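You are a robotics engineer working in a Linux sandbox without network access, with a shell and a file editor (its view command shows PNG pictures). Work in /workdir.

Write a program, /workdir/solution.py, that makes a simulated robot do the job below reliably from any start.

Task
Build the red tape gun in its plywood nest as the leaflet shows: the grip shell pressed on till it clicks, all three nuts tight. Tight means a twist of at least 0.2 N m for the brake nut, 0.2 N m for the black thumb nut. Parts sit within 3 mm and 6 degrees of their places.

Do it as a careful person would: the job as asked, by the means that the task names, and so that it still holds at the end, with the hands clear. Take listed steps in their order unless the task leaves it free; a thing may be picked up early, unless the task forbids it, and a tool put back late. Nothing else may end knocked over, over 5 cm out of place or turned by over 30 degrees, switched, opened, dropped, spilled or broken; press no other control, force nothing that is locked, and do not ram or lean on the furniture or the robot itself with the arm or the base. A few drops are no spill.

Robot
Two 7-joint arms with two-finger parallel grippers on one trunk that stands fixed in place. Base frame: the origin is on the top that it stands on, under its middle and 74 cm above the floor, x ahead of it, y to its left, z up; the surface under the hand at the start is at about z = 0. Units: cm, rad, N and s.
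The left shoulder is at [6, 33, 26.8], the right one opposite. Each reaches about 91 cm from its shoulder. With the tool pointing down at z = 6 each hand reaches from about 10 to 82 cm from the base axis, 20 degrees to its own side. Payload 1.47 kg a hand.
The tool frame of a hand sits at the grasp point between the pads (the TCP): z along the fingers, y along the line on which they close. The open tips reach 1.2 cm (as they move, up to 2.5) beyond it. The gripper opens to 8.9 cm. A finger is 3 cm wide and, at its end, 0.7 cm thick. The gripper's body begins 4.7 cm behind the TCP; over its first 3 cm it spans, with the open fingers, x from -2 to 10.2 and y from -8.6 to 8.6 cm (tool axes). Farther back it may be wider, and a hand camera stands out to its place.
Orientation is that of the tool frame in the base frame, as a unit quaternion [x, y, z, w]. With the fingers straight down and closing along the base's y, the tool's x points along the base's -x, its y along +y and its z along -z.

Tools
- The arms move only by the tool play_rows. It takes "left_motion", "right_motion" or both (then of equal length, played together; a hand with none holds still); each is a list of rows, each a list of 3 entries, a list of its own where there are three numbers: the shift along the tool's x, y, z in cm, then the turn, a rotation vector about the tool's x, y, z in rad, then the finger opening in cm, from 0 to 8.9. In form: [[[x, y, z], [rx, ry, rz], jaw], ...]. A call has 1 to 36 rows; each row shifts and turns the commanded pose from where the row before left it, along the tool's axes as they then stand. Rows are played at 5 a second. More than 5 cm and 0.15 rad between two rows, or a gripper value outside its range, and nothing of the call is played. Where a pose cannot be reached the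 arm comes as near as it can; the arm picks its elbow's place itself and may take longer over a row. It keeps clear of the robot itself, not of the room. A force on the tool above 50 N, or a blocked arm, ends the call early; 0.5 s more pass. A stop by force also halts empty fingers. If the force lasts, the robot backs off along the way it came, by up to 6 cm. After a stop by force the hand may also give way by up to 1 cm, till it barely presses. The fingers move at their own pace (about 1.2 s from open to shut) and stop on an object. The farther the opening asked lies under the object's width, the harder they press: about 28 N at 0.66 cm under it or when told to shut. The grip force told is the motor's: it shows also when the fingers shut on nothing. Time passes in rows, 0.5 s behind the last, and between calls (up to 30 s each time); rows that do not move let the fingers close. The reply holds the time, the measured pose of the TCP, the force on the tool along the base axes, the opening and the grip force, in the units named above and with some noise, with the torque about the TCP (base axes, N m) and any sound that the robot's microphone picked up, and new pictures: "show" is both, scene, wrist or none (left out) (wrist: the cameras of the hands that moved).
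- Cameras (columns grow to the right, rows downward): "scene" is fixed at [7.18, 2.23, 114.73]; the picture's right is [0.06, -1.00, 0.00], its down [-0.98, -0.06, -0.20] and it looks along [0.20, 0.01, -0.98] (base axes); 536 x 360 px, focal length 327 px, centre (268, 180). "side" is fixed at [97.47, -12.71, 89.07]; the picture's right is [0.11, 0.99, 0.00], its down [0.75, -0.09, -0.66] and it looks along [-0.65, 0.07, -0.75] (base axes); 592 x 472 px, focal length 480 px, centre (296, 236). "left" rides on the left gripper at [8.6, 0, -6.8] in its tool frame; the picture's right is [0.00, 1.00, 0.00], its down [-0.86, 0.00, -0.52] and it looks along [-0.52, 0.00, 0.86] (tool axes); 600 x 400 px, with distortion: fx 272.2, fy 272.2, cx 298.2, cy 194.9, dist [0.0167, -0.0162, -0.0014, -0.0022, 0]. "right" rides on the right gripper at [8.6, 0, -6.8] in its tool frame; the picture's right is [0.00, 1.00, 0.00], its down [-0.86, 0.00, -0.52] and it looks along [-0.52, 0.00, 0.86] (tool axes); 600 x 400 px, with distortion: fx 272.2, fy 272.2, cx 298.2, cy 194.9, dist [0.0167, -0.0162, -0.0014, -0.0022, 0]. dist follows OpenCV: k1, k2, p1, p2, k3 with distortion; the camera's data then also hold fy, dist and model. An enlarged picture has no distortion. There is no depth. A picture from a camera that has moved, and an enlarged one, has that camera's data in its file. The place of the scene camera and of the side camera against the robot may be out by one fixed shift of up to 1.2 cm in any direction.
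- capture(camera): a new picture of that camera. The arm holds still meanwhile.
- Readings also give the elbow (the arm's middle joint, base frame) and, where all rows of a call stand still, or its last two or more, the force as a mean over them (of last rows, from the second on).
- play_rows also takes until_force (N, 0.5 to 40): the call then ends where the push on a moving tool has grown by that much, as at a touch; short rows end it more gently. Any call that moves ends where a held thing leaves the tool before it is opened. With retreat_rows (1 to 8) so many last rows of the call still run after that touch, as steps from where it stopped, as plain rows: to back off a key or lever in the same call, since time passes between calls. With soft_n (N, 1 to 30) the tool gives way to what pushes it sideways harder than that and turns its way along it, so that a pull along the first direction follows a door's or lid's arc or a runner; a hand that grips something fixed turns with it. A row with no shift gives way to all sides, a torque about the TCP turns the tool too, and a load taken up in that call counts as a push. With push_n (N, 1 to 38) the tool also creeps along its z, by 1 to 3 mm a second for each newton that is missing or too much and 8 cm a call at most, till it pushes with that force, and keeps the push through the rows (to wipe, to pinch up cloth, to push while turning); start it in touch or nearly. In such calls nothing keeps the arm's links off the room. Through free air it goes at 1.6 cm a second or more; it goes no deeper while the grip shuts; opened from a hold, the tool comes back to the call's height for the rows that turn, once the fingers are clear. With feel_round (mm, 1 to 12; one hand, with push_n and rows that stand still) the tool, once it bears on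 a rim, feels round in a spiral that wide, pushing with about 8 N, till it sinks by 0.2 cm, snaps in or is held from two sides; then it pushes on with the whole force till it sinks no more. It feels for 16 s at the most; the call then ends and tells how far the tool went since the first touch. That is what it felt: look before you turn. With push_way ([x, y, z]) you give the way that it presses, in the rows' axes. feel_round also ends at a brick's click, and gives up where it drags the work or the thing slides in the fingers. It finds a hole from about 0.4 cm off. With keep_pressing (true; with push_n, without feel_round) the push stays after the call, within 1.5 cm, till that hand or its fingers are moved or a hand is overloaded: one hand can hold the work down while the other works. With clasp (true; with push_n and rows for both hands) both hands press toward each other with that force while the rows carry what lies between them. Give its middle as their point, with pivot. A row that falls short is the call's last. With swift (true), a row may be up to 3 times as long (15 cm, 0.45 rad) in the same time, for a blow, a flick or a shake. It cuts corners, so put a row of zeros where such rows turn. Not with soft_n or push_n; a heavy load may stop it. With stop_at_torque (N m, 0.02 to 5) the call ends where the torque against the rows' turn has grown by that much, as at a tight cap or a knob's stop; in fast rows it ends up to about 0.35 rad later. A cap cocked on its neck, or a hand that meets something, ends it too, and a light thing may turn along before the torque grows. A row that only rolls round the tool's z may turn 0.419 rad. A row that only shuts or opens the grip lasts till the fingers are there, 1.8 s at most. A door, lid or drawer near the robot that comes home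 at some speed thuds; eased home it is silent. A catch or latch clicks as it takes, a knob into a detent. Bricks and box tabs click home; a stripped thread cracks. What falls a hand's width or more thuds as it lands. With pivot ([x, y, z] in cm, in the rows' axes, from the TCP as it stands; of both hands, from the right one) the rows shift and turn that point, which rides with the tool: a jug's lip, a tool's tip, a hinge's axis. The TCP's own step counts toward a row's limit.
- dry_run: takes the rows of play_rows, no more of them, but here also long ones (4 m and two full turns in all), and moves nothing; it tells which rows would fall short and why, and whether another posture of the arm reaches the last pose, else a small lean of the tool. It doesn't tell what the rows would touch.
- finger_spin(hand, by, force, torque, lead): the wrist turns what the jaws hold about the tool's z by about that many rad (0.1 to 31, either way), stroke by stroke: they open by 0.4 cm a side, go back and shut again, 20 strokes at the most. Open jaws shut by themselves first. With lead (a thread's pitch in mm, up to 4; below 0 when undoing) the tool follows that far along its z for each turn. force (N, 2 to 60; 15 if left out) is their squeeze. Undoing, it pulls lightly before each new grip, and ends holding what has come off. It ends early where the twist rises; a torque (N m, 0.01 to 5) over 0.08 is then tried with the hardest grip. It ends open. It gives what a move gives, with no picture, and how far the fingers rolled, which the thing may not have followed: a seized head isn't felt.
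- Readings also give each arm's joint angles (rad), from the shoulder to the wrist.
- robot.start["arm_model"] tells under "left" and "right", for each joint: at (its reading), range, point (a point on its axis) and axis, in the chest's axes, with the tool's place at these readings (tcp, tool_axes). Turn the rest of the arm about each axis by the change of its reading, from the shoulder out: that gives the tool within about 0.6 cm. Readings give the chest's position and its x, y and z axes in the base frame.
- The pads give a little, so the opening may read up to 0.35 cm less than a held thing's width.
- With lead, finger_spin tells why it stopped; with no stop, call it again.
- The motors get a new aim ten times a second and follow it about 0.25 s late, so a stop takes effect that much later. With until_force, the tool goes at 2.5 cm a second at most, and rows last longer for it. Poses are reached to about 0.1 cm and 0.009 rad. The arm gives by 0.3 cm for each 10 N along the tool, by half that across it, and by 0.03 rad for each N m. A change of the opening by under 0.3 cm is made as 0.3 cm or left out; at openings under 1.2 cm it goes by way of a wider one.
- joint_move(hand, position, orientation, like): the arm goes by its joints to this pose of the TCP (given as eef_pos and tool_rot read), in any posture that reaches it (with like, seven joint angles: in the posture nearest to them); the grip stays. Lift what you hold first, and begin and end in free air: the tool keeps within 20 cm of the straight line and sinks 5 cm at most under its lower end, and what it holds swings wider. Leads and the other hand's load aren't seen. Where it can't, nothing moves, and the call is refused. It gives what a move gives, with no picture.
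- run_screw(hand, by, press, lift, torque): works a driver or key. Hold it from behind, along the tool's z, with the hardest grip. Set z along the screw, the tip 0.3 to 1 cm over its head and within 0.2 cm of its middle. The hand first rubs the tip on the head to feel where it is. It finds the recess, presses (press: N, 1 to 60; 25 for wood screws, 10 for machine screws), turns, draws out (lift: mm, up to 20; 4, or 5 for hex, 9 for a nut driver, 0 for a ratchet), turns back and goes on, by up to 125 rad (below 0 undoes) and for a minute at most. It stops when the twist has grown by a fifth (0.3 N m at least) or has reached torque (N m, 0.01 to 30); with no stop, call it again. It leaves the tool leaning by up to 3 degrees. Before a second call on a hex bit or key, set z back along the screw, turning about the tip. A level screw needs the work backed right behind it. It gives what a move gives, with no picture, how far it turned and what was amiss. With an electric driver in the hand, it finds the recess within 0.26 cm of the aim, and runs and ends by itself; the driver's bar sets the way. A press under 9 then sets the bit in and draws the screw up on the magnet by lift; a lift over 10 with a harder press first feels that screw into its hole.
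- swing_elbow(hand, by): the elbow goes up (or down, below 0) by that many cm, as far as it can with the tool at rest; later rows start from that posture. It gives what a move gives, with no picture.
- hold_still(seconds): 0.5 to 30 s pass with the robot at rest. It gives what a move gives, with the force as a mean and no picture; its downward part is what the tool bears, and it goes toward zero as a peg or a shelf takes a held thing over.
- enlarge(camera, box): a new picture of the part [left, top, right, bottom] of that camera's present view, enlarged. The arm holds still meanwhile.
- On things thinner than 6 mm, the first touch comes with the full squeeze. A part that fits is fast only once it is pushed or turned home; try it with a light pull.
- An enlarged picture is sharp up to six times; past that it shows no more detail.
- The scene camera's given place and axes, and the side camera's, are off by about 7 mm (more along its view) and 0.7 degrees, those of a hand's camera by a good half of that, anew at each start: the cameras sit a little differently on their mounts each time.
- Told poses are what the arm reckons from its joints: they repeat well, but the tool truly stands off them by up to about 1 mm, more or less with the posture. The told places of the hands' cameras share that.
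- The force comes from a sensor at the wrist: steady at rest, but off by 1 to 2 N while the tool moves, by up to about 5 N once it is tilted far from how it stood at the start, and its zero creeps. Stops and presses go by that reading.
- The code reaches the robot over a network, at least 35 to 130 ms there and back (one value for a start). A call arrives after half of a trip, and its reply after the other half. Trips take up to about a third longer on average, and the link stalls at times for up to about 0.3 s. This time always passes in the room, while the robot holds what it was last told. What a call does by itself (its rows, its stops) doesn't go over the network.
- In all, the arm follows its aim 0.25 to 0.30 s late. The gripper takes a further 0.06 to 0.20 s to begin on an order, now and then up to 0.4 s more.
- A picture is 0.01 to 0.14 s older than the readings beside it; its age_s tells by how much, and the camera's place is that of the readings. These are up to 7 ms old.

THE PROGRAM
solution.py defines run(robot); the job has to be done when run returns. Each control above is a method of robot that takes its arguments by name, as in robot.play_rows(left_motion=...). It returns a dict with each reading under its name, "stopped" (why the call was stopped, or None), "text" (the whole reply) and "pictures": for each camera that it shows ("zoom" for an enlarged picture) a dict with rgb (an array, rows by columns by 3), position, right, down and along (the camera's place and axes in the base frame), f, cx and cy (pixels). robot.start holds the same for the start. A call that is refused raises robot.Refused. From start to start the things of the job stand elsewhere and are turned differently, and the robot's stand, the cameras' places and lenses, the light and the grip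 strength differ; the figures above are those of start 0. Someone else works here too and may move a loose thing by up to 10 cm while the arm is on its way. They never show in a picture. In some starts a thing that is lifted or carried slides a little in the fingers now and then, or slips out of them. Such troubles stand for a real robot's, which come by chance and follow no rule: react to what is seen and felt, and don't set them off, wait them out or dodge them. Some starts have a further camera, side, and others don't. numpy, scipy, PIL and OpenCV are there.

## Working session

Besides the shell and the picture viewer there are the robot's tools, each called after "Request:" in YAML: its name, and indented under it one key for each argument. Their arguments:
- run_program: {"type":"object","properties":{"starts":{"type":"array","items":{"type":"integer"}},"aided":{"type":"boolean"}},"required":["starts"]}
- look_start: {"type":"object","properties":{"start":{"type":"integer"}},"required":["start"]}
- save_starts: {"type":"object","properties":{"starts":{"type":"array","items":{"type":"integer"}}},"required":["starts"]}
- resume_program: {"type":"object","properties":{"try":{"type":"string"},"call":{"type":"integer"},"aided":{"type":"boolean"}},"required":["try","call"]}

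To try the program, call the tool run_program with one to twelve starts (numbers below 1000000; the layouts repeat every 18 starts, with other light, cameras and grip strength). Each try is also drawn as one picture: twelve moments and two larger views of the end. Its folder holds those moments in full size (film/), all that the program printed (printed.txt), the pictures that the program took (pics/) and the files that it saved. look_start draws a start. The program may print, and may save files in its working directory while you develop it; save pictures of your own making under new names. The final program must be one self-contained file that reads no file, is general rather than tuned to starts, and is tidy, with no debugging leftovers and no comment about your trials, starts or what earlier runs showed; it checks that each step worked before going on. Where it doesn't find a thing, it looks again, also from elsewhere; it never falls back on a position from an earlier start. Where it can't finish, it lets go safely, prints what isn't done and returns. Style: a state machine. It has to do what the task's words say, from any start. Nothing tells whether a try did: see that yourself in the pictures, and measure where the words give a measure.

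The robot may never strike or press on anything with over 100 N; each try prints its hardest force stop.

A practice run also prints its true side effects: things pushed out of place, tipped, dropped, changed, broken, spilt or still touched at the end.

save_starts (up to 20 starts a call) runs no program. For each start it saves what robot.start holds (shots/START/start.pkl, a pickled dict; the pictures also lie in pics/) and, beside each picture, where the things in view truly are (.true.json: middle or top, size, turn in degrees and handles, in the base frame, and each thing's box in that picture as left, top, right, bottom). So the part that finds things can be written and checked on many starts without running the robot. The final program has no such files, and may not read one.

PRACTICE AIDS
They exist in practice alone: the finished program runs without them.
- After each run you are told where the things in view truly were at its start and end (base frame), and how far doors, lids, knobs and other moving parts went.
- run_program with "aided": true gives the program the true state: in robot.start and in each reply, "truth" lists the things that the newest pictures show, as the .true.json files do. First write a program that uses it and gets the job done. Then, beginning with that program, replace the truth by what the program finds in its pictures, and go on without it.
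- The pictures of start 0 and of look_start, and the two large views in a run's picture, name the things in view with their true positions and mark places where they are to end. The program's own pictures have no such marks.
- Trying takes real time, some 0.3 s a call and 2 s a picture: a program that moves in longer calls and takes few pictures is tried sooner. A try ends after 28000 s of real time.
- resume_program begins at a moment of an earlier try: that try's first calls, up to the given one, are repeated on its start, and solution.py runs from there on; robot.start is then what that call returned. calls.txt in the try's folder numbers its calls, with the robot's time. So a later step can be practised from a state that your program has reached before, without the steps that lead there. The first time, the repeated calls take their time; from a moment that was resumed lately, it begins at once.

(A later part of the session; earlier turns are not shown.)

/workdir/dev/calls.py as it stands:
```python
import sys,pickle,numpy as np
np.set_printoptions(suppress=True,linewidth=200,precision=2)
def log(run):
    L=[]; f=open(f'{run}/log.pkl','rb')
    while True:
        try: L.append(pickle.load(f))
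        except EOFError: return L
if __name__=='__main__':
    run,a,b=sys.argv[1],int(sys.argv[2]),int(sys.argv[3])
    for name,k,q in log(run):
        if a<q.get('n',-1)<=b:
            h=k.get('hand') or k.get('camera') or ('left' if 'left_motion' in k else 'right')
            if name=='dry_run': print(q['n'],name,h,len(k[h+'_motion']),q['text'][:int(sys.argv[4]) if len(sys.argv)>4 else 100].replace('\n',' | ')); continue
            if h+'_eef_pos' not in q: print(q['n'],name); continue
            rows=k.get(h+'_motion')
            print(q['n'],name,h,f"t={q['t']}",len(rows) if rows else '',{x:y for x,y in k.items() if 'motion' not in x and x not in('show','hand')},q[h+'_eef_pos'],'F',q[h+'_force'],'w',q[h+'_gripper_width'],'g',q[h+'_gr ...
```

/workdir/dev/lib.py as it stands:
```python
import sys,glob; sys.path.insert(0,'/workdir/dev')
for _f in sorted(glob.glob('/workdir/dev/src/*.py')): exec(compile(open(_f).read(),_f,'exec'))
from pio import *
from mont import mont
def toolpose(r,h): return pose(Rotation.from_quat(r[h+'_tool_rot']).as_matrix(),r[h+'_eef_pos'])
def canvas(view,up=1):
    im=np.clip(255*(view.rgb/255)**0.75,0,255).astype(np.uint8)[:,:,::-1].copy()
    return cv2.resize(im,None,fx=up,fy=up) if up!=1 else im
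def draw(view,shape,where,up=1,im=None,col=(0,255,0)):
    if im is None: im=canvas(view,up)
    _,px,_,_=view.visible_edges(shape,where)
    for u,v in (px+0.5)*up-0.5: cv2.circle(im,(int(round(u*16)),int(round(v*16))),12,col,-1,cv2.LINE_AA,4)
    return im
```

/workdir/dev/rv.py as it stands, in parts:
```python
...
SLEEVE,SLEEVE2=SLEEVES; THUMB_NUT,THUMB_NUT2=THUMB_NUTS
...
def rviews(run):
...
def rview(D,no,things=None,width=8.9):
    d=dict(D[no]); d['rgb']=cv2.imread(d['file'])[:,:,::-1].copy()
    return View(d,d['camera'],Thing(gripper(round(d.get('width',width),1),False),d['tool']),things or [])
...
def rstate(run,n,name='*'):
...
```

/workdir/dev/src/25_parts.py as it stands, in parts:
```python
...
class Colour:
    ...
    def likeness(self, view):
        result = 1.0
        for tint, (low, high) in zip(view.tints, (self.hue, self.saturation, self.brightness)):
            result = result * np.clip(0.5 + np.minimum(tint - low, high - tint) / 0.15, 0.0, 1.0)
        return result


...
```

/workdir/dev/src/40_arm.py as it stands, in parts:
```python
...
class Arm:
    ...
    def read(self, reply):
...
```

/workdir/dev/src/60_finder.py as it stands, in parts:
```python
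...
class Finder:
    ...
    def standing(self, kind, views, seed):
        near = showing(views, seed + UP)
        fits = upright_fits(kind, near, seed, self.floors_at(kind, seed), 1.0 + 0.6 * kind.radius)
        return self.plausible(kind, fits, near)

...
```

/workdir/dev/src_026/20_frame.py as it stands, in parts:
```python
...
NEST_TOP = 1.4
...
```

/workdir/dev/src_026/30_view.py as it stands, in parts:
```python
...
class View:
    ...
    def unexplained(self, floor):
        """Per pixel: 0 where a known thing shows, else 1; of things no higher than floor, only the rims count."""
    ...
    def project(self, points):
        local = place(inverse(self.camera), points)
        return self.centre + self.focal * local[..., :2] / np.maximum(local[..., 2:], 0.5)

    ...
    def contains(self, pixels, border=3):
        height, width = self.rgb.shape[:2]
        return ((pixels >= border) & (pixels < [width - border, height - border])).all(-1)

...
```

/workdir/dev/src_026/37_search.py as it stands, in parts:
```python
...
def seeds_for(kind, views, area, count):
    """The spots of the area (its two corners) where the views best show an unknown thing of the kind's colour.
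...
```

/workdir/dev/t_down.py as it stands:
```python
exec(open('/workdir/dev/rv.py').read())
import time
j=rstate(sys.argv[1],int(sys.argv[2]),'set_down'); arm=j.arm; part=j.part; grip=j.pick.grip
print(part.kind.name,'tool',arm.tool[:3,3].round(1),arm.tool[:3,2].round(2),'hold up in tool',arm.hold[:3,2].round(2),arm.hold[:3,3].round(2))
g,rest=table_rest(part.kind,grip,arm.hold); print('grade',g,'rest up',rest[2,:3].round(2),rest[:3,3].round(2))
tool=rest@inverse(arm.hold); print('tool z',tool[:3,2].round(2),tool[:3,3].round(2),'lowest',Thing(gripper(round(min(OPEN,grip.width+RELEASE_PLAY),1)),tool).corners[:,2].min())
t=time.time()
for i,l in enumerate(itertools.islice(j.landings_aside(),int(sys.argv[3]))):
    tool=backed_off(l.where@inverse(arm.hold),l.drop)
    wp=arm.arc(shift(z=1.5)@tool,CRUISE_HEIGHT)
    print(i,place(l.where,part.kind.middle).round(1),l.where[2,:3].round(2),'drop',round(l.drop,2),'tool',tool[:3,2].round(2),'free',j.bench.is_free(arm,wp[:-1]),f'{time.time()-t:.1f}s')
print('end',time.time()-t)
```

```bash
cd /workdir; cat dev/src/10_geom.py dev/src/20_frame.py dev/src/25_parts.py
```

```text
import contextlib
import functools
import itertools
import math
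from dataclasses import dataclass

import cv2
import numpy as np
from scipy.optimize import least_squares
from scipy.spatial.transform import Rotation

UP = np.array([0.0, 0.0, 1.0])
FULL_TURN = 2 * math.pi


# ---------------------------------------------------------------- poses (4 x 4 matrices, cm)

def pose(rotation=None, position=(0.0, 0.0, 0.0)):
    result = np.eye(4)
    if rotation is not None:
        result[:3, :3] = rotation
    result[:3, 3] = position
    return result


def shift(x=0.0, y=0.0, z=0.0):
    return pose(None, (x, y, z))


def turn(x=0.0, y=0.0, z=0.0):
    return pose(cv2.Rodrigues(np.array([x, y, z], float))[0])


def twist(values):
    """The pose of three shifts and a rotation vector."""
    return shift(*values[:3]) @ turn(*values[3:6])


def inverse(a):
    return pose(a[:3, :3].T, -a[:3, :3].T @ a[:3, 3])


def place(a, points):
    return np.asarray(points, float) @ a[:3, :3].T + a[:3, 3]


def rotation_between(a, b):
    """The rotation vector from pose a to pose b, in a's axes."""
    return Rotation.from_matrix(a[:3, :3].T @ b[:3, :3]).as_rotvec()


def angle_between(a, b):
    return float(np.linalg.norm(rotation_between(a, b)))


def distance(a, b):
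    return float(np.linalg.norm(a[:3, 3] - b[:3, 3]))


def blend(a, b, share):
    turned = a @ turn(*(share * rotation_between(a, b)))
    return pose(turned[:3, :3], (1 - share) * a[:3, 3] + share * b[:3, 3])


def in_steps(waypoints, step, swing):
    """The poses after the first waypoint, at most step and swing apart."""
    poses = []
    for a, b in zip(waypoints, waypoints[1:]):
        count = math.ceil(max(distance(a, b) / step, angle_between(a, b) / swing) - 1e-6)
        poses += [blend(a, b, (index + 1) / count) for index in range(count)]
    return poses or waypoints[-1:]


def heading(a):
    return math.atan2(a[1, 0], a[0, 0])


def wrap(angle):
    return (angle + math.pi) % FULL_TURN - math.pi


def lean(a):
    """How far a pose's z is off the vertical."""
    return math.acos(min(1.0, max(-1.0, a[2, 2])))


def unit(vectors):
    vectors = np.asarray(vectors, float)
    return vectors / np.maximum(np.linalg.norm(vectors, axis=-1, keepdims=True), 1e-9)


def ring(centre, radius, count=16):
    angles = np.arange(count) * FULL_TURN / count
    return np.asarray(centre, float) + radius * np.c_[np.cos(angles), np.sin(angles)]


def rectangle(x0, x1, y0, y1):
    return np.array([[x0, y0], [x1, y0], [x1, y1], [x0, y1]], float)


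def stadium(half_span, radius, count=7):
    """The outline round two circles at y = +-half_span."""
    angles = np.linspace(0, math.pi, count)
    end = np.c_[radius * np.cos(angles), half_span + radius * np.sin(angles)]
    return np.vstack([end, -end])


def strip(a, b, width):
    """The outline of a wall from a to b."""
    a, b = np.asarray(a, float), np.asarray(b, float)
    side = unit([a[1] - b[1], b[0] - a[0]]) * width / 2
    return np.array([a - side, b - side, b + side, a + side])


def at_height(outline, z):
    return np.c_[outline, np.full(len(outline), z)]


# ---------------------------------------------------------------- shapes

class Shape:
    """A rigid thing: edges that a camera can see, and convex blocks that hide and collide."""

    def __init__(self, spacing=0.25):
        self.spacing = spacing
        self.points = np.zeros((0, 3))
        self.tangents = np.zeros((0, 3))
        self.red = np.zeros(0, bool)
        self.rod_points = np.zeros((0, 4))
        self.planes = np.zeros((0, 1, 4))
        self.hulls = []
        self.corners = np.zeros((0, 3))
        self.skin = np.zeros((0, 3))

    def _add_edge(self, points, tangents):
        self.points = np.vstack([self.points, points])
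        self.tangents = np.vstack([self.tangents, unit(tangents)])
        self.red = np.r_[self.red, np.zeros(len(points), bool)]
        return self

    def mark_red(self):
        """The edges so far run anticlockwise round a red face."""
        self.red[:] = True
        return self

    def _steps(self, length, least=1):
        count = max(least, round(length / self.spacing))
        return (np.arange(count) + 0.5) / count

    def line(self, a, b):
        a, b = np.asarray(a, float), np.asarray(b, float)
        steps = self._steps(np.linalg.norm(b - a))[:, None]
        return self._add_edge(a + steps * (b - a), np.tile(b - a, (len(steps), 1)))

    def path(self, outline, z, closed=True):
        corners = at_height(outline, z)
        for a, b in list(zip(corners, np.roll(corners, -1, 0)))[:None if closed else -1]:
            self.line(a, b)
        return self

    def circle(self, centre, radius, z, start=0.0, sweep=FULL_TURN):
        angles = start + sweep * self._steps(radius * sweep, round(2 * sweep))
        outward = np.c_[np.cos(angles), np.sin(angles)]
        return self._add_edge(at_height(np.asarray(centre) + radius * outward, z),
                              at_height(outward[:, ::-1] * [-1, 1], 0.0))

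    def rod(self, centre, radius, z0, z1):
        """The two sides of an upright cylinder, whose places depend on the viewer."""
        heights = z0 + (z1 - z0) * self._steps((z1 - z0) / 1.5)
        rows = [[*centre, z, side * radius] for z in heights for side in (-1, 1)]
        self.rod_points = np.vstack([self.rod_points, rows])
        return self

    def block(self, outline, z0, z1):
        """An upright convex prism; the outline runs anticlockwise."""
        outline = np.asarray(outline, float)
        normals = unit((np.roll(outline, -1, 0) - outline)[:, ::-1] * [1, -1])
        sides = np.c_[normals, np.zeros(len(outline)), -(normals * outline).sum(1)]
        planes = np.vstack([sides, [0, 0, 1, -z1], [0, 0, -1, z0]])
        faces = max(len(planes), self.planes.shape[1])
        self.planes = np.array([np.resize(block, (faces, 4)) for block in (*self.planes, planes)])
        bottom, top = at_height(outline, z0), at_height(outline, z1)
        self.hulls.append(np.vstack([bottom, top]))
        self.corners = np.vstack(self.hulls)
        for a, b in (*zip(top, bottom), *zip(top, np.roll(top, 1, 0))):
            count = math.ceil(np.linalg.norm(b - a) / max(0.8, 2 * self.spacing))
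            self.skin = np.vstack([self.skin, np.linspace(a, b, count, endpoint=False)])
        return self

    def cylinder(self, centre, radius, z0, z1):
        self.circle(centre, radius, z0).circle(centre, radius, z1).rod(centre, radius, z0, z1)
        return self.block(ring(centre, radius), z0, z1)

    def inside(self):
        """Some points spread through the blocks."""
        points = np.random.default_rng(0).uniform(self.corners.min(0), self.corners.max(0), (3000, 3))
        return points[self.gap(points) < -0.02][:80]

    def edges(self, eye):
        """Edge points, tangents and red marks for a viewer at eye, hidden ones included."""
        axis, radius = self.rod_points[:, :3], self.rod_points[:, 3:]
        toward = (eye - axis) * [1, 1, 0]
        sine = np.clip(radius / np.maximum(np.linalg.norm(toward, axis=1, keepdims=True), 1e-6), -1, 1)
        toward = unit(toward)
        sides = axis + radius * (sine * toward + np.sqrt(1 - sine ** 2) * np.cross(UP, toward))
        return (np.vstack([self.points, sides]), np.vstack([self.tangents, np.tile(UP, (len(sides), 1))]),
                np.r_[self.red, np.zeros(len(sides), bool)])

    def hides(self, points, eye, margin=-0.015):
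        """Which points lie behind one of the blocks, grown by margin, as seen from eye."""
        normals, offsets = self.planes[..., :3], self.planes[..., 3:] - margin
        near = normals @ points.T + offsets
        change = near - (normals @ eye)[..., None] - offsets
        share = near / np.where(np.abs(change) < 1e-9, 1e-9, change)
        enter = np.where(change > -1e-9, share, 0.0).max(1)
        leave = np.where(change > -1e-9, 1.0, share).min(1)
        return (np.maximum(enter, 0.0) < np.minimum(leave, 1.0)).any(0)

    def gap(self, points):
        """For each point, no more than its distance from the blocks; negative inside."""
        return (self.planes[..., :3] @ points.T + self.planes[..., 3:]).max(1).min(0)


# ---------------------------------------------------------------- the frame and its nest
# The frame's axes: the origin is on the table under the spindle, y runs along the grip, z is up.

FRAME_TOP = 1.2
NEST_TOP = 1.4
NEST_OUTLINE = rectangle(-4.97, 14.78, -8.88, 20.25)
GRIP_MIDDLE, GRIP_TOP, STUD_SPAN = (1.2, 12.5), 2.6, 3.3
SPINDLE, SPINDLE_TOP = (0.0, 0.0), 9.0
POSTS, POST_TOP = ((6.4, 6.2), (8.2, -3.6)), 7.9
ROLLER_PIN, ROLLER_PIN_TOP = (9.2, 1.2), 7.0
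GUIDE_PINS, WIPER_PINS, THIN_PIN_TOP = ((8.4, 4.6), (10.6, 3.8)), ((10.8, -1.4), (11.4, -3.0)), 5.2
FRAME_OUTLINE = np.array([
    [2.09, -1.62], [6.33, -2.4], [6.86, -2.72], [7.22, -4.11], [7.64, -4.55], [8.26, -4.7], [11.69, -4.06],
    [12.26, -3.68], [12.51, -3.08], [11.7, 3.85], [11.52, 4.35], [11.01, 4.82], [7.46, 6.85], [6.81, 7.31],
    [3.02, 8.26]])


def frame_shape():
    shape = Shape(0.2)
    shape.path(FRAME_OUTLINE, FRAME_TOP, closed=False).line((-0.07, 7.09, FRAME_TOP), (-0.8, 2.53, FRAME_TOP))
    shape.circle(SPINDLE, 2.57, FRAME_TOP, 1.95, 3.55).mark_red()
    for a, b in zip(FRAME_OUTLINE[:-1], FRAME_OUTLINE[1:]):
        beside = 0.3 * unit([b[1] - a[1], a[0] - b[0]])
        shape.block(strip(a + beside, b + beside, 0.36), 1.0, NEST_TOP)
    shape.path(stadium(4.13, 1.57, 13) + GRIP_MIDDLE, GRIP_TOP)
    shape.block(stadium(4.1, 1.6) + GRIP_MIDDLE, FRAME_TOP, GRIP_TOP)
    for along in (-STUD_SPAN, STUD_SPAN):
        stud = np.add(GRIP_MIDDLE, (0, along))
        shape.circle(stud, 0.29, 3.48).block(ring(stud, 0.35, 8), GRIP_TOP, 3.4)
    pins = [(SPINDLE, 0.4, SPINDLE_TOP), (ROLLER_PIN, 0.3, ROLLER_PIN_TOP)]
    pins += [(post, 0.3, POST_TOP) for post in POSTS]
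    pins += [(pin, 0.2, THIN_PIN_TOP) for pin in GUIDE_PINS + WIPER_PINS]
    for centre, radius, top in pins:
        shape.circle(centre, radius - 0.1, top).rod(centre, radius, FRAME_TOP + 0.2, top - 0.3)
        shape.block(ring(centre, radius, 8), FRAME_TOP, top - 0.1)
    return shape


def nest_shape():
    shape = Shape(0.5).path(NEST_OUTLINE, NEST_TOP - 0.02)
    for screw in ((9.0, -7.59), (-3.68, -7.59), (-3.68, 18.94)):
        shape.circle(screw, 0.39, NEST_TOP + 0.07)
    for x0, x1, y0, y1 in ((4.0, 14.78, 9.0, 20.25), (-4.97, -3.4, -8.88, 20.25), (-4.97, 14.78, -8.88, -5.4)):
        shape.block(rectangle(x0, x1, y0, y1), 0.0, NEST_TOP - 0.04)
    return shape.block(NEST_OUTLINE, 0.0, FRAME_TOP - 0.1)


# ---------------------------------------------------------------- the parts
# A part's origin is the middle of its (first) hole on its underside; z is up when it is fitted.

UPRIGHT, ON_SIDE, UPSIDE_DOWN = pose(), turn(x=math.pi / 2), turn(x=math.pi)
THIN = 0.5


@dataclass(eq=False)
class Grip:
    """A way to pinch a part: the tool's axes at the point between the pads, and how far the tips go past it.

    The pads bear on the stretch bearing of the z of these axes, at places stagger apart along x, and may sit
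    up to slack off. play is how much wider the fingers come. A grip that is not exact only serves to move the part.
    It is of no use while its z points more steeply up than the sine most_upward.
    """
    axes: np.ndarray
    width: float
    depth: float
    bearing: tuple
    stagger: float = 0.0
    slack: float = 1.0
    play: float = 1.2
    exact: bool = True
    most_upward: float = 2.0


@dataclass
class Colour:
    """Bounds of the hue, the saturation, the brightness, and the share of a thing that has this colour.

    A faint colour is hard to judge in a view with little of the grey table in it.
    """
    hue: tuple = (-9.0, 9.0)
    saturation: tuple = (-1.0, 9.0)
    brightness: tuple = (-9.0, 9.0)
    share: tuple = (0.4, 1.0)
    is_faint: bool = False

    def likeness(self, view):
        result = 1.0
        for tint, (low, high) in zip(view.tints, (self.hue, self.saturation, self.brightness)):
            result = result * np.clip(0.5 + np.minimum(tint - low, high - tint) / 0.15, 0.0, 1.0)
        return result


RED = Colour((-0.8, -0.25), (0.3, 9.0))
GREEN = Colour((0.8, 2.4), (0.18, 9.0))
BLUE = Colour((2.8, 3.9), (0.15, 9.0), share=(0.1, 1.0))
YELLOW = Colour((0.2, 0.55), (0.75, 9.0), share=(0.62, 1.0))
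BRASS_CORE = Colour((0.2, 0.55), (0.7, 9.0), share=(0.04, 0.6))
WOOD = Colour((-0.05, 0.3), (0.33, 0.75))
CREAM = Colour((-0.15, 0.45), (0.05, 0.33), share=(0.3, 1.0), is_faint=True)
ANY_COLOUR = Colour()
BLACK = Colour(saturation=(-1.0, 0.3), brightness=(-9.0, -0.2))


@dataclass(eq=False)
class Kind:
    """A kind of thing.

    It looks the same after a turn by period about its z (0: after any turn), and upside down if two_way.
    perch is the height of the rest it is supplied on.
    clarity is the score that a right fit in a close view usually gets.
    """
    name: str
    shape: Shape
    colour: Colour = None
    period: float = FULL_TURN
    grips: tuple = ()
    two_way: bool = False
    perch: float = 0.0
    clarity: float = 0.6

    def __post_init__(self):
        low, high = self.shape.corners.min(0), self.shape.corners.max(0)
        self.middle = (low + high) / 2
        self.radius = float(np.linalg.norm(self.shape.corners - self.middle, axis=1).max())

    def turned_over(self, where, axis=(1.0, 0.0, 0.0)):
        """The pose after half a turn about one of its axes through its middle."""
        return where @ shift(*self.middle) @ turn(*(math.pi * np.array(axis))) @ shift(*-self.middle)

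    def resting(self, attitude=UPRIGHT, floor=0.0):
        """The pose in this attitude with the middle over the origin and the foot on the floor."""
        where = pose(attitude[:3, :3]) @ shift(*-self.middle)
        return shift(z=floor - place(where, self.shape.corners)[:, 2].min()) @ where


@dataclass(eq=False)
class Thing:
    kind: Kind
    where: np.ndarray

    @property
    def centre(self):
        return place(self.where, self.kind.middle)

    @property
    def corners(self):
        return place(self.where, self.kind.shape.corners)


def grip_on(spot, across, width, heights, **more):
    """A grip from above; heights are the two ends of the side that it bears on, and where the tips go."""
    low, high, tips = heights
    across, middle = unit([*across, 0.0]), (max(low, tips) + high) / 2
    axes = pose(np.c_[np.cross(UP, across), across, -UP], (*spot, middle))
    return Grip(axes, width, middle - tips, (middle - high, middle - low), **more)


def grips_round(width, heights, offset=0.0, **more):
    """Grips from every side of a round part, offset from its axis where they take its wall."""
    return tuple(grip_on(offset * way, way, width, heights, **more) for way in ring((0, 0), 1.0, 24))


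def grips_across(spot, way, width, heights, **more):
    return tuple(grip_on(spot, side * np.array(way), width, heights, **more) for side in (1, -1))


def grips_by_ends(radius, height, spot=(0.0, 0.0)):
    """Grips on the top and the underside of a part that lies on its side."""
    return tuple(Grip(shift(*spot, height / 2) @ side, height, radius, (-radius, radius), exact=False)
                 for side in (ON_SIDE, inverse(ON_SIDE)))


def tube_kind(name, colour, radius, hole, height, grips, **more):
    shape = Shape(min(0.2, radius / 4)).cylinder((0, 0), radius, 0.0, height)
    shape.circle((0, 0), hole, height).circle((0, 0), hole, 0.0)
    if height > THIN:
        grips += grips_by_ends(radius, height)
    return Kind(name, shape, colour, 0.0, grips, two_way=True, **more)


def nut_kind(name, colour, hole):
    outward = ring((0, 0), 1.0, 72)
    lobes = 0.07 * np.cos(np.arange(72) * FULL_TURN / 6)[:, None] * outward
    shape = Shape(0.12).path(1.19 * outward + lobes, 1.5).path(1.25 * outward + lobes, 0.34)
    shape.block(ring((0, 0), 1.17), 0.34, 1.48).block(ring((0, 0), 0.75, 8), 0.0, 0.34)
    shape.circle((0, 0), 0.75, 1.5).circle((0, 0), hole, 1.5)
    shape.circle((0, 0), 0.75, 0.0).circle((0, 0), hole, 0.0)
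    grips = grips_round(2.58, (0.34, 1.5, 0.25)) + grips_by_ends(0.75, 1.5)
    return Kind(name, shape, colour, FULL_TURN / 12, grips)


def blade_kind(name, colour, span, bend, tip):
    """Two tubes, span apart and joined by a web, with a bent tail on the second."""
    height, shape = 5.0, Shape(0.15)
    for centre in ((0, 0), (span, 0)):
        shape.cylinder(centre, 0.55, 0.0, height).circle(centre, 0.25, height).circle(centre, 0.25, 0.0)
    root = np.array([span, 0]) + 0.53 * unit(np.subtract(bend, (span, 0)))
    for wall in (strip((0.53, 0), (span - 0.53, 0), 0.25), strip(root, bend, 0.17), strip(bend, tip, 0.17)):
        shape.block(wall, 0.0, height)
        for z in (0.0, height):
            shape.path(wall[:2], z, closed=False).path(wall[2:], z, closed=False)
    shape.rod(tip, 0.085, 0.0, height)
    grips = grips_across((span / 2, 0), (0, 1), 1.1, (0.0, height, 3.0), slack=1.35 - span / 2)
    for angle, heights in itertools.product(np.arange(-3, 4) * 0.2, ((0.0, height, 2.2), (0.0, 3.6, 0.6))):
        ways = turn(z=angle)[:2, :2]
        along, aside = tip @ ways
        if abs(aside) < 1.3:
            grips += grips_across(ways @ ((along - 0.47) / 2, aside / 2), ways[:, 0], along + 0.63, heights,
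                                  stagger=aside, exact=False)
    grips += grips_by_ends(0.55, height, (span / 2, 0))
    return Kind(name, shape, colour, FULL_TURN, grips)


def shell_kind():
    top, foot, body = (stadium(4.1, *more)[::-1, ::-1] for more in ((1.56, 13), (1.7, 13), (1.66,)))
    shape = Shape(0.25).path(top, 1.75).path(foot, 0.05).block(body, 0.05, 1.7)
    shape.circle((STUD_SPAN, 0), 0.4, 0.0).circle((-STUD_SPAN, 0), 0.4, 0.0)
    grips = ()
    for spot in ((0.0, 0.0), (2.0, 0.0), (-2.0, 0.0), (3.7, 0.0), (-3.7, 0.0)):
        grips += grips_across(spot, (0, 1), 3.4, (0.0, 1.6, 0.4), exact=abs(spot[0]) < 3.0)
        grips += grips_by_ends(1.5, 1.75, spot)
    return Kind("grip shell", shape, BLACK, math.pi, grips, clarity=0.42)


def plate_kind():
    outline = np.array([
        [-3.01, 6.06], [-3.37, 5.92], [-3.68, 5.64], [-3.85, 5.28], [-3.87, 4.76], [-3.45, 2.45], [-2.92, 1.43],
        [-2.52, 0.12], [-2.4, -1.31], [-2.52, -2.5], [-2.11, -4.8], [-1.95, -5.34], [-1.55, -5.74], [-1.2, -5.87],
        [-0.79, -5.88], [2.39, -5.28], [2.69, -5.17], [3.01, -4.94], [3.26, -4.59], [3.32, -3.97], [2.56, 2.55],
        [2.38, 3.12], [1.91, 3.59], [-2.47, 6.04], [-2.68, 6.08]])
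    shape = Shape(0.2).path(outline, 0.3)
    for hole, radius in ((POSTS[0], 0.36), (POSTS[1], 0.36), (ROLLER_PIN, 0.39)):
        shape.circle(np.subtract(hole, ROLLER_PIN), radius, 0.3)
    shape.block(outline[[0, 3, 5, 6, 20, 22]], 0.0, 0.28).block(outline[[6, 8, 11, 14, 17, 19, 20]], 0.0, 0.28)
    grips = grips_across((0.2, -0.3), (0.993, 0.116), 5.4, (0.0, 0.3, -0.35), slack=0.0)
    grips += grips_across((0.275, -2.17), (0.993, 0.116), 5.6, (0.0, 0.3, -0.35), exact=False)
    return Kind("side plate", shape, RED, FULL_TURN, grips, perch=1.2)


def hub_kind():
    shape = Shape(0.25).circle((0, 0), 4.3, 0.15).block(ring((0, 0), 4.3), 0.0, 0.13)
    shape.cylinder((0, 0), 3.66, 0.15, 2.95).circle((0, 0), 3.52, 2.95)
    shape.circle((0, 0), 1.1, 4.0).circle((0, 0), 0.45, 4.0).rod((0, 0), 1.1, 3.0, 4.0)
    shape.block(ring((0, 0), 1.1), 2.95, 4.0)
    shape.circle((0, 0), 0.45, 0.0)
    grips = grips_round(2.2, (3.0, 4.0, 3.15), slack=0.0) + grips_round(7.32, (0.15, 2.95, 1.6), slack=0.0)
    grips += tuple(Grip(turn(z=spin), 8.6, 1.5, (0.0, 0.15), exact=False, most_upward=0.5)
                   for spin in np.arange(24) * FULL_TURN / 24)
    return Kind("tape hub", shape, BLACK, 0.0, grips, clarity=0.42)


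def roll_kind():
    height, outer, inner = 4.8, ring((0, 0), 4.6), ring((0, 0), 3.87)
    shape = Shape(0.3).rod((0, 0), 4.6, 0.0, height)
    for radius in (4.6, 4.01, 3.8):
        shape.circle((0, 0), radius, height).circle((0, 0), radius, 0.0)
    for index in range(len(outer)):
        shape.block([inner[index - 1], outer[index - 1], outer[index], inner[index]], 0.0, height)
    grips = grips_round(1.11, (0.0, height, 3.3), offset=4.05, slack=0.0) + grips_by_ends(4.6, height)
    return Kind("tape roll", shape, BLUE, 0.0, grips, two_way=True)


def board_kind():
    shape = Shape(0.4).path(BOARD_OUTLINE, BOARD_TOP).block(BOARD_OUTLINE, 0.0, BOARD_TOP - 0.02)
    for peg in ((8.7, 6.5), (8.7, 0.5), (8.7, -5.95), (-0.3, 6.0), (1.2, -1.45), (-8.3, 0.1)):
        shape.block(ring(peg, 0.22, 6), BOARD_TOP, 2.4)
    for pedestal, radius, rim in (((-8.3, 6.0), 1.2, 1.8), ((-8.3, -5.75), 0.8, 1.1)):
        shape.block(ring(pedestal, radius, 8), BOARD_TOP, 1.75).circle(pedestal, rim, 2.2)
    return Kind("peg board", shape, WOOD, math.pi)


def plate_rest_kind():
    shape = Shape(0.4).block(rectangle(-0.4, 0.4, -2.55, 2.55), 0.0, 1.15)
    for bar in (rectangle(-3.9, 3.9, 2.55, 3.3), rectangle(-3.9, 3.9, -3.3, -2.55)):
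        shape.block(bar, 0.0, 1.15)
    return Kind("plate rest", shape)


def leaflet_kind():
    """The leaflet on its stand; its own y is up and its z runs along its foot."""
    foot, top, half = (0.0, 0.1), (13.9, 26.3), 21.0
    corners = [(*foot, -half), (*foot, half), (*top, half), (*top, -half)]
    shape = Shape(0.8).block([(0.05, 0.0), (19.3, 0.0), (14.0, 26.3)], -half, half)
    for a, b in zip(corners, corners[1:] + corners[:1]):
        shape.line(a, b)
    return Kind("leaflet", shape)


def next_bench_kind():
    """The space to keep out of on the right of this job's area, from the frame's middle: the next job stands there."""
    shape = Shape(1.0).block(rectangle(-14.0, 6.0, -100.0, -SIDEWAYS - 1.0), 0.0, 8.5)
    return Kind("next bench", shape.block(rectangle(12.0, 34.0, -100.0, -SIDEWAYS - 9.0), 0.0, 27.0))


SIDEWAYS = 49.0
BOARD_OUTLINE, BOARD_TOP = rectangle(-11.75, 11.75, -9.5, 9.5), 1.0
SHELL = shell_kind()
WIPER = blade_kind("tape wiper", GREEN, 1.709, (3.73, -0.24), (6.17, 0.04))
GUIDE = blade_kind("tape guide", ANY_COLOUR, 2.341, (3.39, -0.76), (3.91, -1.73))
ROLLER = tube_kind("rubber roller", ANY_COLOUR, 1.4, 0.35, 5.0, grips_round(2.8, (0.0, 5.0, 3.0), play=1.0))
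SLEEVES = [tube_kind("spacer sleeve", CREAM, 0.65, 0.35, 5.2, grips_round(1.3, (0.0, 5.2, 3.2))) for _ in POSTS]
PLATE = plate_kind()
THUMB_NUTS = [nut_kind("black thumb nut", BRASS_CORE, 0.33) for _ in POSTS]
PAD = tube_kind("brake pad", CREAM, 1.8, 0.45, 0.4, grips_round(3.6, (0.0, 0.4, -0.2)), perch=1.8)
HUB = hub_kind()
ROLL = roll_kind()
SPRING = tube_kind("brake spring", ANY_COLOUR, 0.68, 0.52, 1.2, grips_round(1.36, (0.0, 1.2, 0.2)), clarity=0.55)
WASHER = tube_kind("brass washer", YELLOW, 1.1, 0.45, 0.4, grips_round(2.2, (0.0, 0.4, -0.2)), perch=1.8)
BRAKE_NUT = nut_kind("brake nut", YELLOW, 0.43)
FRAME = Kind("frame", frame_shape(), RED)
NEST = Kind("nest", nest_shape())
BOARD = board_kind()
PLATE_REST = plate_rest_kind()
LEAFLET = leaflet_kind()
NEXT_BENCH = next_bench_kind()
```

```bash
cd /workdir; (timeout 200 python dev/t_down.py runs/026_start12 495 3; timeout 200 python dev/t_down.py runs/026_start0 198 3) 2>&1 | tail -20; grep -n -A14 '^\[1069' runs/026_start15/out.txt | cut -c1-220; grep -n -A22 '^\[1080' runs/026_start12/out.txt | cut -c1-220
```

```text
grip shell tool [ 24.4 -10.2   9.7] [-0. -0. -1.] hold up in tool [-0.  1.  0.] [-2.09 -0.88  0.97]
grade 1 rest up [-0.15 -0.81  0.56] [0.   0.72 1.92]
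tool z [ 0.18 -0.56 -0.81] [1.89 0.75 3.51] lowest 0.14317734856054143
0 [ 14.  -13.2   2.4] [-0.15 -0.81  0.56] drop 0.04 tool [-0.56 -0.18 -0.81] free True 0.1s
1 [ 14.  -13.2   2.4] [-0.15 -0.81  0.56] drop 0.04 tool [-0.58  0.05 -0.81] free True 0.1s
2 [ 14.  -13.2   2.4] [-0.15 -0.81  0.56] drop 0.04 tool [-0.52  0.27 -0.81] free True 0.1s
end 0.09989190101623535
grip shell tool [39.4 -4.  11.1] [-0.34 -0.77 -0.54] hold up in tool [-0.84  0.    0.54] [-0.06  0.    1.58]
grade 1 rest up [0.93 0.   0.37] [0.81 0.   5.34]
tool z [-0.81 -0.   -0.58] [2.14 0.   6.21] lowest 0.10632356015095557
0 [14.   5.8  5.7] [0.93 0.   0.37] drop 0.1 tool [ 0.75 -0.31 -0.58] free False 0.1s
1 [14.   5.8  5.7] [0.93 0.   0.37] drop 0.1 tool [-0.    0.81 -0.58] free True 0.1s
2 [14.   8.8  5.7] [0.93 0.   0.37] drop 0.1 tool [ 0.81  0.   -0.58] free False 0.1s
end 0.13790631294250488
502:[1069 t=2912.3 cpu=1449] seek rubber roller
503-   confirm rubber roller [ 41.5 -26.1   7.1] 0.25 (array([ 40.2, -28.4,   6.4]), array([ 0.11, -0.84,  0.53])) v297 3s
504-   confirm rubber roller [ 37.2 -17.4   1.8] 0.35 (array([ 34.9, -14.5,   3.9]), array([-0.12,  0.47,  0.87])) v300 3s
505-   confirm rubber roller [ 31.6 -22.    2.6] 0.33 (array([ 33.3, -21.2,   5.2]), array([ 0.  , -1.  ,  0.01])) v303 3s
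506-   confirm rubber roller [ 44.6 -18.6   2.4] 0.29 (array([ 44. , -17.7,   3. ]), array([0.02, 0.59, 0.8 ])) v306 3s
507-   confirm rubber roller [ 40.6 -25.5   3.1] 0.27 (array([ 38.1, -27.4,   3.1]), array([-0.04,  0.53,  0.85])) v309 3s
508-   confirm rubber roller [ 35.3 -15.8   2.5] 0.41 (array([ 35.8, -13.7,   4.7]), array([-0.01,  0.53, -0.85])) v312 4s
509-   confirm rubber roller [ 37.3 -24.2   2.5] 0.26 (array([ 35.9, -24.7,   3.6]), array([-0.07, -0.52, -0.85])) v315 4s
510-   search rubber roller None 52
511-   confirm rubber roller [ -5.4 -29.2   1.1] 0.0 False v333 0s
512-   confirm rubber roller [ 35.3 -13.8   5.1] 0.29 (array([ 35.8, -13.5,   4.8]), array([-0.02,  0.53,  0.85])) v336 4s
513-   confirm rubber roller [34.5 -5.2  2.9] 0.31 (array([35. , -7.6,  5.5]), array([ 0.01, -0.87, -0.49])) v339 3s
514-   confirm rubber roller [-1.6  6.5  3.9] 0.28 (array([-1.3,  5.8,  4.3]), array([-0.08,  0.79,  0.61])) v342 3s
515-   confirm rubber roller [ 25.5 -33.6   2.8] 0.24 (array([ 25.7, -33. ,   2.8]), array([-0.02,  0.33,  0.94])) v345 3s
516-   confirm rubber roller [ 47.2 -23.6   2.5] 0.28 (array([ 46.2, -24.1,   2.7]), array([-0.12,  0.82,  0.56])) v348 3s
373:[1080 t=2523.7 cpu=1072] seek tape guide
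374-   confirm tape guide [43.6  0.3  1.4] 0.35 (array([41.6,  1.3,  2.8]), array([-0.56,  0.79,  0.25])) v275 8s
375-   confirm tape guide [27.7 -8.8  2.5] 0.37 (array([28.7, -7.1,  3.4]), array([ 0.92, -0.39,  0.07])) v278 6s
376-   confirm tape guide [43.5  3.4  2.7] 0.34 (array([41.2,  4.4,  2.6]), array([-0.48,  0.85, -0.24])) v281 8s
377-   confirm tape guide [44.9 -0.6  8.4] 0.34 (array([42.3,  0.3,  5.3]), array([0.96, 0.18, 0.23])) v284 9s
378-   confirm tape guide [27.5 -7.3  1.9] 0.4 (array([28.3, -8. ,  2.6]), array([-0.96,  0.26,  0.04])) v287 7s
379-   confirm tape guide [31.  -0.5  2.5] 0.32 (array([28.1,  2.7,  4.9]), array([ 0.6 , -0.8 ,  0.01])) v290 8s
380-   confirm tape guide [28.2 -5.3  2.5] 0.32 (array([29.1, -6.8,  3.6]), array([-0.82,  0.58,  0.02])) v293 7s
381-   search tape guide None 128
382-   confirm tape guide [ -1.8 -30.9   3.9] 0.0 False v311 0s
383-   confirm tape guide [-4.1 -7.8  2.9] 0.27 (array([-4.6, -5.6,  4.5]), array([0.94, 0.29, 0.2 ])) v314 7s
384-   confirm tape guide [-1.1 34.4  3.1] 0.0 False v314 0s
385-   confirm tape guide [27.8 -9.3  3. ] 0.45 (array([28.2, -8.2,  2.3]), array([ 0.81, -0.59, -0.  ])) v317 7s
386-   confirm tape guide [35.9  9.4  8.3] 0.29 (array([36.4, 10.5,  8.6]), array([ 0.85,  0.36, -0.39])) v320 9s
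387-   confirm tape guide [ 8.2 -2.7  3.1] 0.23 (array([10.5, -0.6,  3.1]), array([ 0.81, -0.58, -0.1 ])) v323 7s
388-   confirm tape guide [-2.  31.4  2.5] 0.0 False v323 0s
389-   search tape guide None 117
390-   SEEK tape guide believed (array([28.8, -5.1,  2.5]), array([-0.,  0.,  1.])) truth [([28.0, -8.7, 2.9], 89)]
391-TROUBLE tape guide seek the tape guide was not found again
392-Trouble in seek: the tape guide was not found again
393-[1283 t=2997.4 cpu=1319] recover tape guide
394-[1285 t=3005.8 cpu=1319] seek tape guide
395-   confirm tape guide [43.4  0.1  1.9] 0.39 (array([46.3,  2.7,  2.6]), array([-0.42,  0.85,  0.3 ])) v329 8s
```

```bash
cd /workdir; head -70 runs/026_start12/out.txt | cut -c1-200; cat dev/t_ident.py
```

```text
[0 t=0.0 cpu=1] start grip shell
[2 t=2.5 cpu=1] find_frame grip shell
[8 t=19.9 cpu=5] calibrate grip shell
   calib 5 [-0.12 -0.08  0.55] [-0.001 -0.009  0.007] [31.52  2.24  0.01] -0.004 0.57
   calib 5 [-0.43  0.26 -0.26] [ 0.002 -0.006 -0.003] [31.41  2.33 -0.  ] 0.0006 0.64
[42 t=78.6 cpu=7] take_stock grip shell
   search side plate (array([ 45.8, -17.7,   1.3]), 0.0) 2
   confirm tape roll [ 20.7 -28.9   2.4] 0.67 (array([ 20.8, -28.8,   2.3]), array([ 0., -0.,  1.])) v31 5s
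   search tape roll (array([ 20.8, -28.8,   2.3]), 0.0) 19
   confirm tape hub [ 31.6 -12.1   1.7] 0.54 (array([ 31.6, -12.2,   2. ]), array([ 0., -0.,  1.])) v34 5s
   search tape hub (array([ 31.6, -12.2,   2. ]), 0.0) 13
   confirm tape wiper [55.9 47.2  2.1] 0.67 (array([55.7, 47.3,  2.4]), array([-0., -0.,  1.])) v37 8s
   search tape wiper (array([55.7, 47.3,  2.4]), 0.0) 29
   search brake pad (array([27.7, 42.9,  2.1]), 0.02) 3
   confirm brake nut [ 51.1 -38.7   0.8] 0.82 (array([ 51.1, -38.7,   0.7]), array([-0., -0.,  1.])) v40 5s
   search brake nut (array([ 51.1, -38.7,   0.7]), 0.0) 7
   confirm brass washer [27.6 31.2  2.1] 0.55 (array([27.4, 31.2,  2. ]), array([-0., -0.,  1.])) v43 3s
   search brass washer (array([27.4, 31.2,  2. ]), 0.0) 8
   search black thumb nut (array([19.9,  5.3,  0.7]), 0.0) 1
   confirm black thumb nut [13.9 -1.1  0.6] 0.76 (array([14. , -1.1,  0.7]), array([-0., -0.,  1.])) v46 6s
   search black thumb nut (array([14. , -1.1,  0.7]), 0.0) 15
   search grip shell (array([ 58.5, -26.5,   0.8]), 0.0) 2
   confirm spacer sleeve [36.7 49.2  2.7] 0.68 (array([36.7, 49.3,  2.6]), array([0., 0., 1.])) v49 3s
   search spacer sleeve (array([36.7, 49.3,  2.6]), 0.0) 12
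   confirm spacer sleeve [ 14.  -32.4   4.4] 0.0 False v52 3s
   confirm spacer sleeve [20.5 34.1  2.5] 0.29 (array([19.2, 35.9,  2.2]), array([-0.01,  0.75,  0.66])) v55 4s
   confirm spacer sleeve [20.8 35.8  2.6] 0.38 (array([21. , 37.6,  2.5]), array([0.05, 0.66, 0.75])) v58 4s
   confirm spacer sleeve [10.8 -0.2  2.6] 0.0 False v61 3s
   search spacer sleeve None 21
   confirm rubber roller [37.2 37.6  3.1] 0.81 (array([37.3, 37.6,  3.5]), array([ 0., -0.,  1.])) v64 4s
   search rubber roller (array([37.3, 37.6,  3.5]), 0.0) 16
   confirm tape guide [21.7 35.5  2.5] 0.63 (array([21.6, 35.5,  2.4]), array([-0., -0.,  1.])) v67 7s
   search tape guide (array([21.6, 35.5,  2.4]), 0.0) 56
   confirm brake spring [23.  15.8  0.4] 0.6 (array([23. , 15.8,  0.6]), array([ 0., -0.,  1.])) v70 3s
   search brake spring (array([23. , 15.8,  0.6]), 0.0) 13
[257 t=597.6 cpu=230] take_stock grip shell
   confirm spacer sleeve [ -1.3 -31.    1.6] 0.0 False v88 0s
   confirm spacer sleeve [ -2.  -32.2   2.6] 0.0 False v88 0s
   confirm spacer sleeve [8.  1.8 2.6] 0.0 False v91 4s
   search spacer sleeve None 16
[328 t=722.9 cpu=247] take_stock grip shell
   confirm spacer sleeve [39.5 31.3  3.6] 0.85 (array([39.5, 31.2,  3.6]), array([ 0., -0.,  1.])) v112 4s
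   search spacer sleeve (array([39.5, 31.2,  3.6]), 0.0) 13
[417 t=852.9 cpu=263] choose_part grip shell
[417 t=852.9 cpu=263] approach grip shell
   pick right w=3.40 tilt=-0.00 aside=0.00 overlap=1.12 tcp=[ 58.5 -26.5   2.8] -> carry
[421 t=866.0 cpu=264] locate grip shell
   fit grip shell v113 s=0.54 d=[-0.11 -0.05 -0.  ] r=[-0. -0.  0.]
   fit grip shell v114 s=0.48 d=[-0.04 -0.01 -0.01] r=[-0.     0.001 -0.   ]
[424 t=867.4 cpu=264] grasp grip shell
[428 t=873.8 cpu=264] carry grip shell
   SOUND heard thud
DROP grip shell carry 16 32 [25.2 -9.9 17.9]
   mv r to z=8.44 err=[ -7.35 -24.71   9.5 ] rot=[-0.006 -0.006 -0.145] F=[0.  0.1 0.4] w=0.0 the held thing left the tool
TROUBLE grip shell carry the right arm was stopped on its way: the held thing left the tool
Trouble in carry: the right arm was stopped on its way: the held thing left the tool
[431 t=879.8 cpu=264] recover grip shell
[433 t=882.7 cpu=264] seek grip shell
   confirm grip shell [ 24.6 -16.8   0.8] 0.69 (array([ 24.6, -16.9,   0.9]), array([-0., -0.,  1.])) v120 6s
   search grip shell (array([ 24.6, -16.9,   0.9]), 0.0) 7
   SEEK grip shell believed (array([ 24.6, -16.9,   0.9]), array([-0., -0.,  1.])) truth [([24.7, -16.9, 0.9], 0)]
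[451 t=913.3 cpu=271] approach grip shell
   pick right w=3.40 tilt=0.00 aside=0.00 overlap=1.12 tcp=[ 24.6 -16.9   2.9] -> carry
[453 t=926.6 cpu=272] locate grip shell
   fit grip shell v121 s=0.45 d=[ 0.05 -0.02 -0.  ] r=[0.001 0.001 0.008]
   fit grip shell v122 s=0.47 d=[-0.   -0.01 -0.01] r=[ 0.001  0.001 -0.002]
[456 t=928.0 cpu=272] grasp grip shell
[460 t=934.2 cpu=272] carry grip shell
DROP grip shell carry 6 17 [31.1 -2.2 13.3]
   mv r to z=8.39 err=[ -1.51 -17.07   4.95] rot=[ 0.004 -0.001  0.176] F=[ 0.1 -0.1  0.3] w=0.0 the held thing left the tool
"""re-run identify on recorded confirm views. args: runs..."""
exec(open('/workdir/dev/rv.py').read())
import re,time
from calls import log as rlog
KINDS={k.name:k for k in SEARCH_ORDER[::-1]}
def episodes(run):
    states=[]; out=[]
    for l in open(run+'/out.txt'):
        m=re.match(r'\[(\d+) t=\S+ cpu=\d+\] (\w+)',l)
        if m: states.append((int(m[1]),m[2]))
        m=re.match(r'\s+confirm (.+?) \[(.+?)\] (\S+) (.*) v(\d+) ',l)
        if m: out.append((len(states)-1,m[1],np.array(m[2].split(),float),float(m[3]),int(m[5])))
    return states,out
def truths(L,a,b):
    T={}
    for name,k,q in L:
        if a<=q.get('n',-1)<=b:
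            for t in q.get('truth') or []:
                if isinstance(t,dict) and 'centre' in t: T[t['name'],tuple(np.round(np.array(t['centre'])/1.5))]=t
    return list(T.values())
def cases(run,negatives=3):
    states,eps=episodes(run); D=rviews(run); L=rlog(run); seen=set(); neg=0
    for si,name,middle,old,v in eps:
        n,st=states[si]; n2=states[si+1][0] if si+1<len(states) else 99999
        T=[t for t in truths(L,n,n2) if t['name']==name or t['name'].endswith(name)]
        t=min(T,key=lambda t:np.linalg.norm(t['centre'][:2]-middle[:2]),default=None)
        if t and np.linalg.norm(t['centre'][:2]-middle[:2])>3.0: t=None
        key=(name,tuple(np.round(np.array(t['centre'] if t else middle)/2)))
        if key in seen or (t and t['tilt']<3 and st=='take_stock' and not ALL): continue
        seen.add(key)
        if not t:
            neg+=1
            if neg>negatives: continue
        if st=='take_stock':
            j=rstate(run,*next(s for s in states[si:] if s[1]=='choose_part')); 
            P=[p for p in j.finder.loose if p.kind.name==name]; part=min(P,key=lambda p:np.linalg.norm(p.centre-middle),default=None)
        else: j=rstate(run,n,st); part=j.part
        kind=part.kind if part else KINDS[name]
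        if part: j.bench.things.remove(part)
        views=[rview(D,i,j.bench.things) for i in range(v-2,v+1)]
        views=[w for w in views if w.contains(w.project(middle),100)]
        yield j,kind,middle,views,t,old,v
ALL=False
if __name__=='__main__':
  for run in sys.argv[1:]:
    for j,kind,middle,views,t,old,v in cases(run):
        t0=time.time(); s,w=j.finder.identify(kind,middle,views)
        err=None if w is None or not t else np.linalg.norm(place(w,kind.middle)-t['centre'])
        print(run[5:],f'v{v}',len(views),kind.name,'TRUE' if t else 'none',t and (t['centre'],t['tilt']),f'old {old} new {s:.2f} rel {s/kind.clarity:.2f}',w is not None and (place(w,kind.middle).round(1).tolist(),round(math.degrees(lean(w)))),f'err {err:.2f}' if err is not None else '',f'{time.time()-t0:.0f}s',flush=True)
```

```bash
cd /workdir; cat > /tmp/s1.py <<'E'
exec(open('/workdir/dev/rv.py').read())
run='runs/026_start12'
D=rviews(run); j=rstate(run,257,'take_stock')
T=np.array([39.5,31.2,3.6])
ims=[]
for n in (42,257):
    ids=[d['no'] for d in D if d['state']==n][:18]
    views=[rview(D,i,j.bench.things) for i in ids]
    print(n,ids)
    print([s.round(1).tolist() for s in seeds_for(SLEEVE2,views,j.finder.area,10)])
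    for i,v in zip(ids,views):
        p=v.project(T)
        if v.contains(p,10):
            u,w=p.astype(int); im=np.clip(v.rgb,0,255).astype(np.uint8)
            L=(SLEEVE.colour.likeness(v)*255).astype(np.uint8); F=(v.unexplained(NEST_TOP)*255).astype(np.uint8)
            def crop(a): 
                a=cv2.copyMakeBorder(a,60,60,60,60,0); return cv2.resize(a[w:w+120,u:u+120],None,fx=2,fy=2)
            ims.append(np.vstack([crop(im[:,:,::-1]),crop(np.dstack([L]*3)),crop(np.dstack([F]*3))]))
            print(i,p.round(),[t[w,u].round(2) for t in v.tints])
    print(j.finder.standing(SLEEVE2,views,T*[1,1,0])[:1])
cv2.imwrite('/tmp/a.png',np.hstack(ims))
E
python /tmp/s1.py
```

```text
42 [11, 12, 13, 14, 15, 16, 17, 18, 19, 20, 21, 22, 23, 24, 25, 26, 27, 28]
[[10.8, -0.2, 0.0], [8.0, -0.2, 0.0], [16.4, -35.8, 0.0], [20.8, -36.6, 0.0], [13.6, -35.8, 0.0], [18.4, -37.8, 0.0], [14.8, -33.4, 0.0], [18.8, -34.6, 0.0], [9.2, 2.2, 0.0], [14.4, -27.0, 0.0]]
25 [260. 356.] [np.float32(0.05), np.float32(0.2), np.float32(0.1)]
26 [469. 126.] [np.float32(0.11), np.float32(0.42), np.float32(-0.39)]
27 [ 86. 138.] [np.float32(0.19), np.float32(0.47), np.float32(-0.38)]
28 [ 63. 269.] [np.float32(0.12), np.float32(0.49), np.float32(-0.16)]
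[(0.4684063986460704, array([[ 1.   ,  0.   , -0.001, 39.414],
       [-0.   ,  1.   ,  0.   , 31.198],
       [ 0.001, -0.   ,  1.   ,  1.025],
       [ 0.   ,  0.   ,  0.   ,  1.   ]]))]
257 [71, 72, 73, 74, 75, 76, 77, 78, 79, 80, 81, 82, 83, 84, 85, 86, 87, 88]
[[-2.0, -32.2, 0.0], [8.0, 1.8, 0.0], [9.2, -0.6, 0.0], [14.8, 26.2, 0.0], [16.4, 40.6, 0.0], [15.2, -31.8, 0.0], [12.4, 27.4, 0.0], [24.8, 3.8, 0.0], [18.0, -35.0, 0.0], [17.6, 38.2, 0.0]]
81 [202. 166.] [np.float32(0.2), np.float32(0.13), np.float32(0.34)]
82 [432. 321.] [np.float32(0.12), np.float32(0.44), np.float32(-0.58)]
83 [517.  70.] [np.float32(0.11), np.float32(0.27), np.float32(-0.19)]
[(0.4186678108776093, array([[ 1.   ,  0.   , -0.001, 39.51 ],
       [-0.   ,  1.   , -0.   , 31.297],
       [ 0.001,  0.   ,  1.   ,  1.017],
       [ 0.   ,  0.   ,  0.   ,  1.   ]]))]
```

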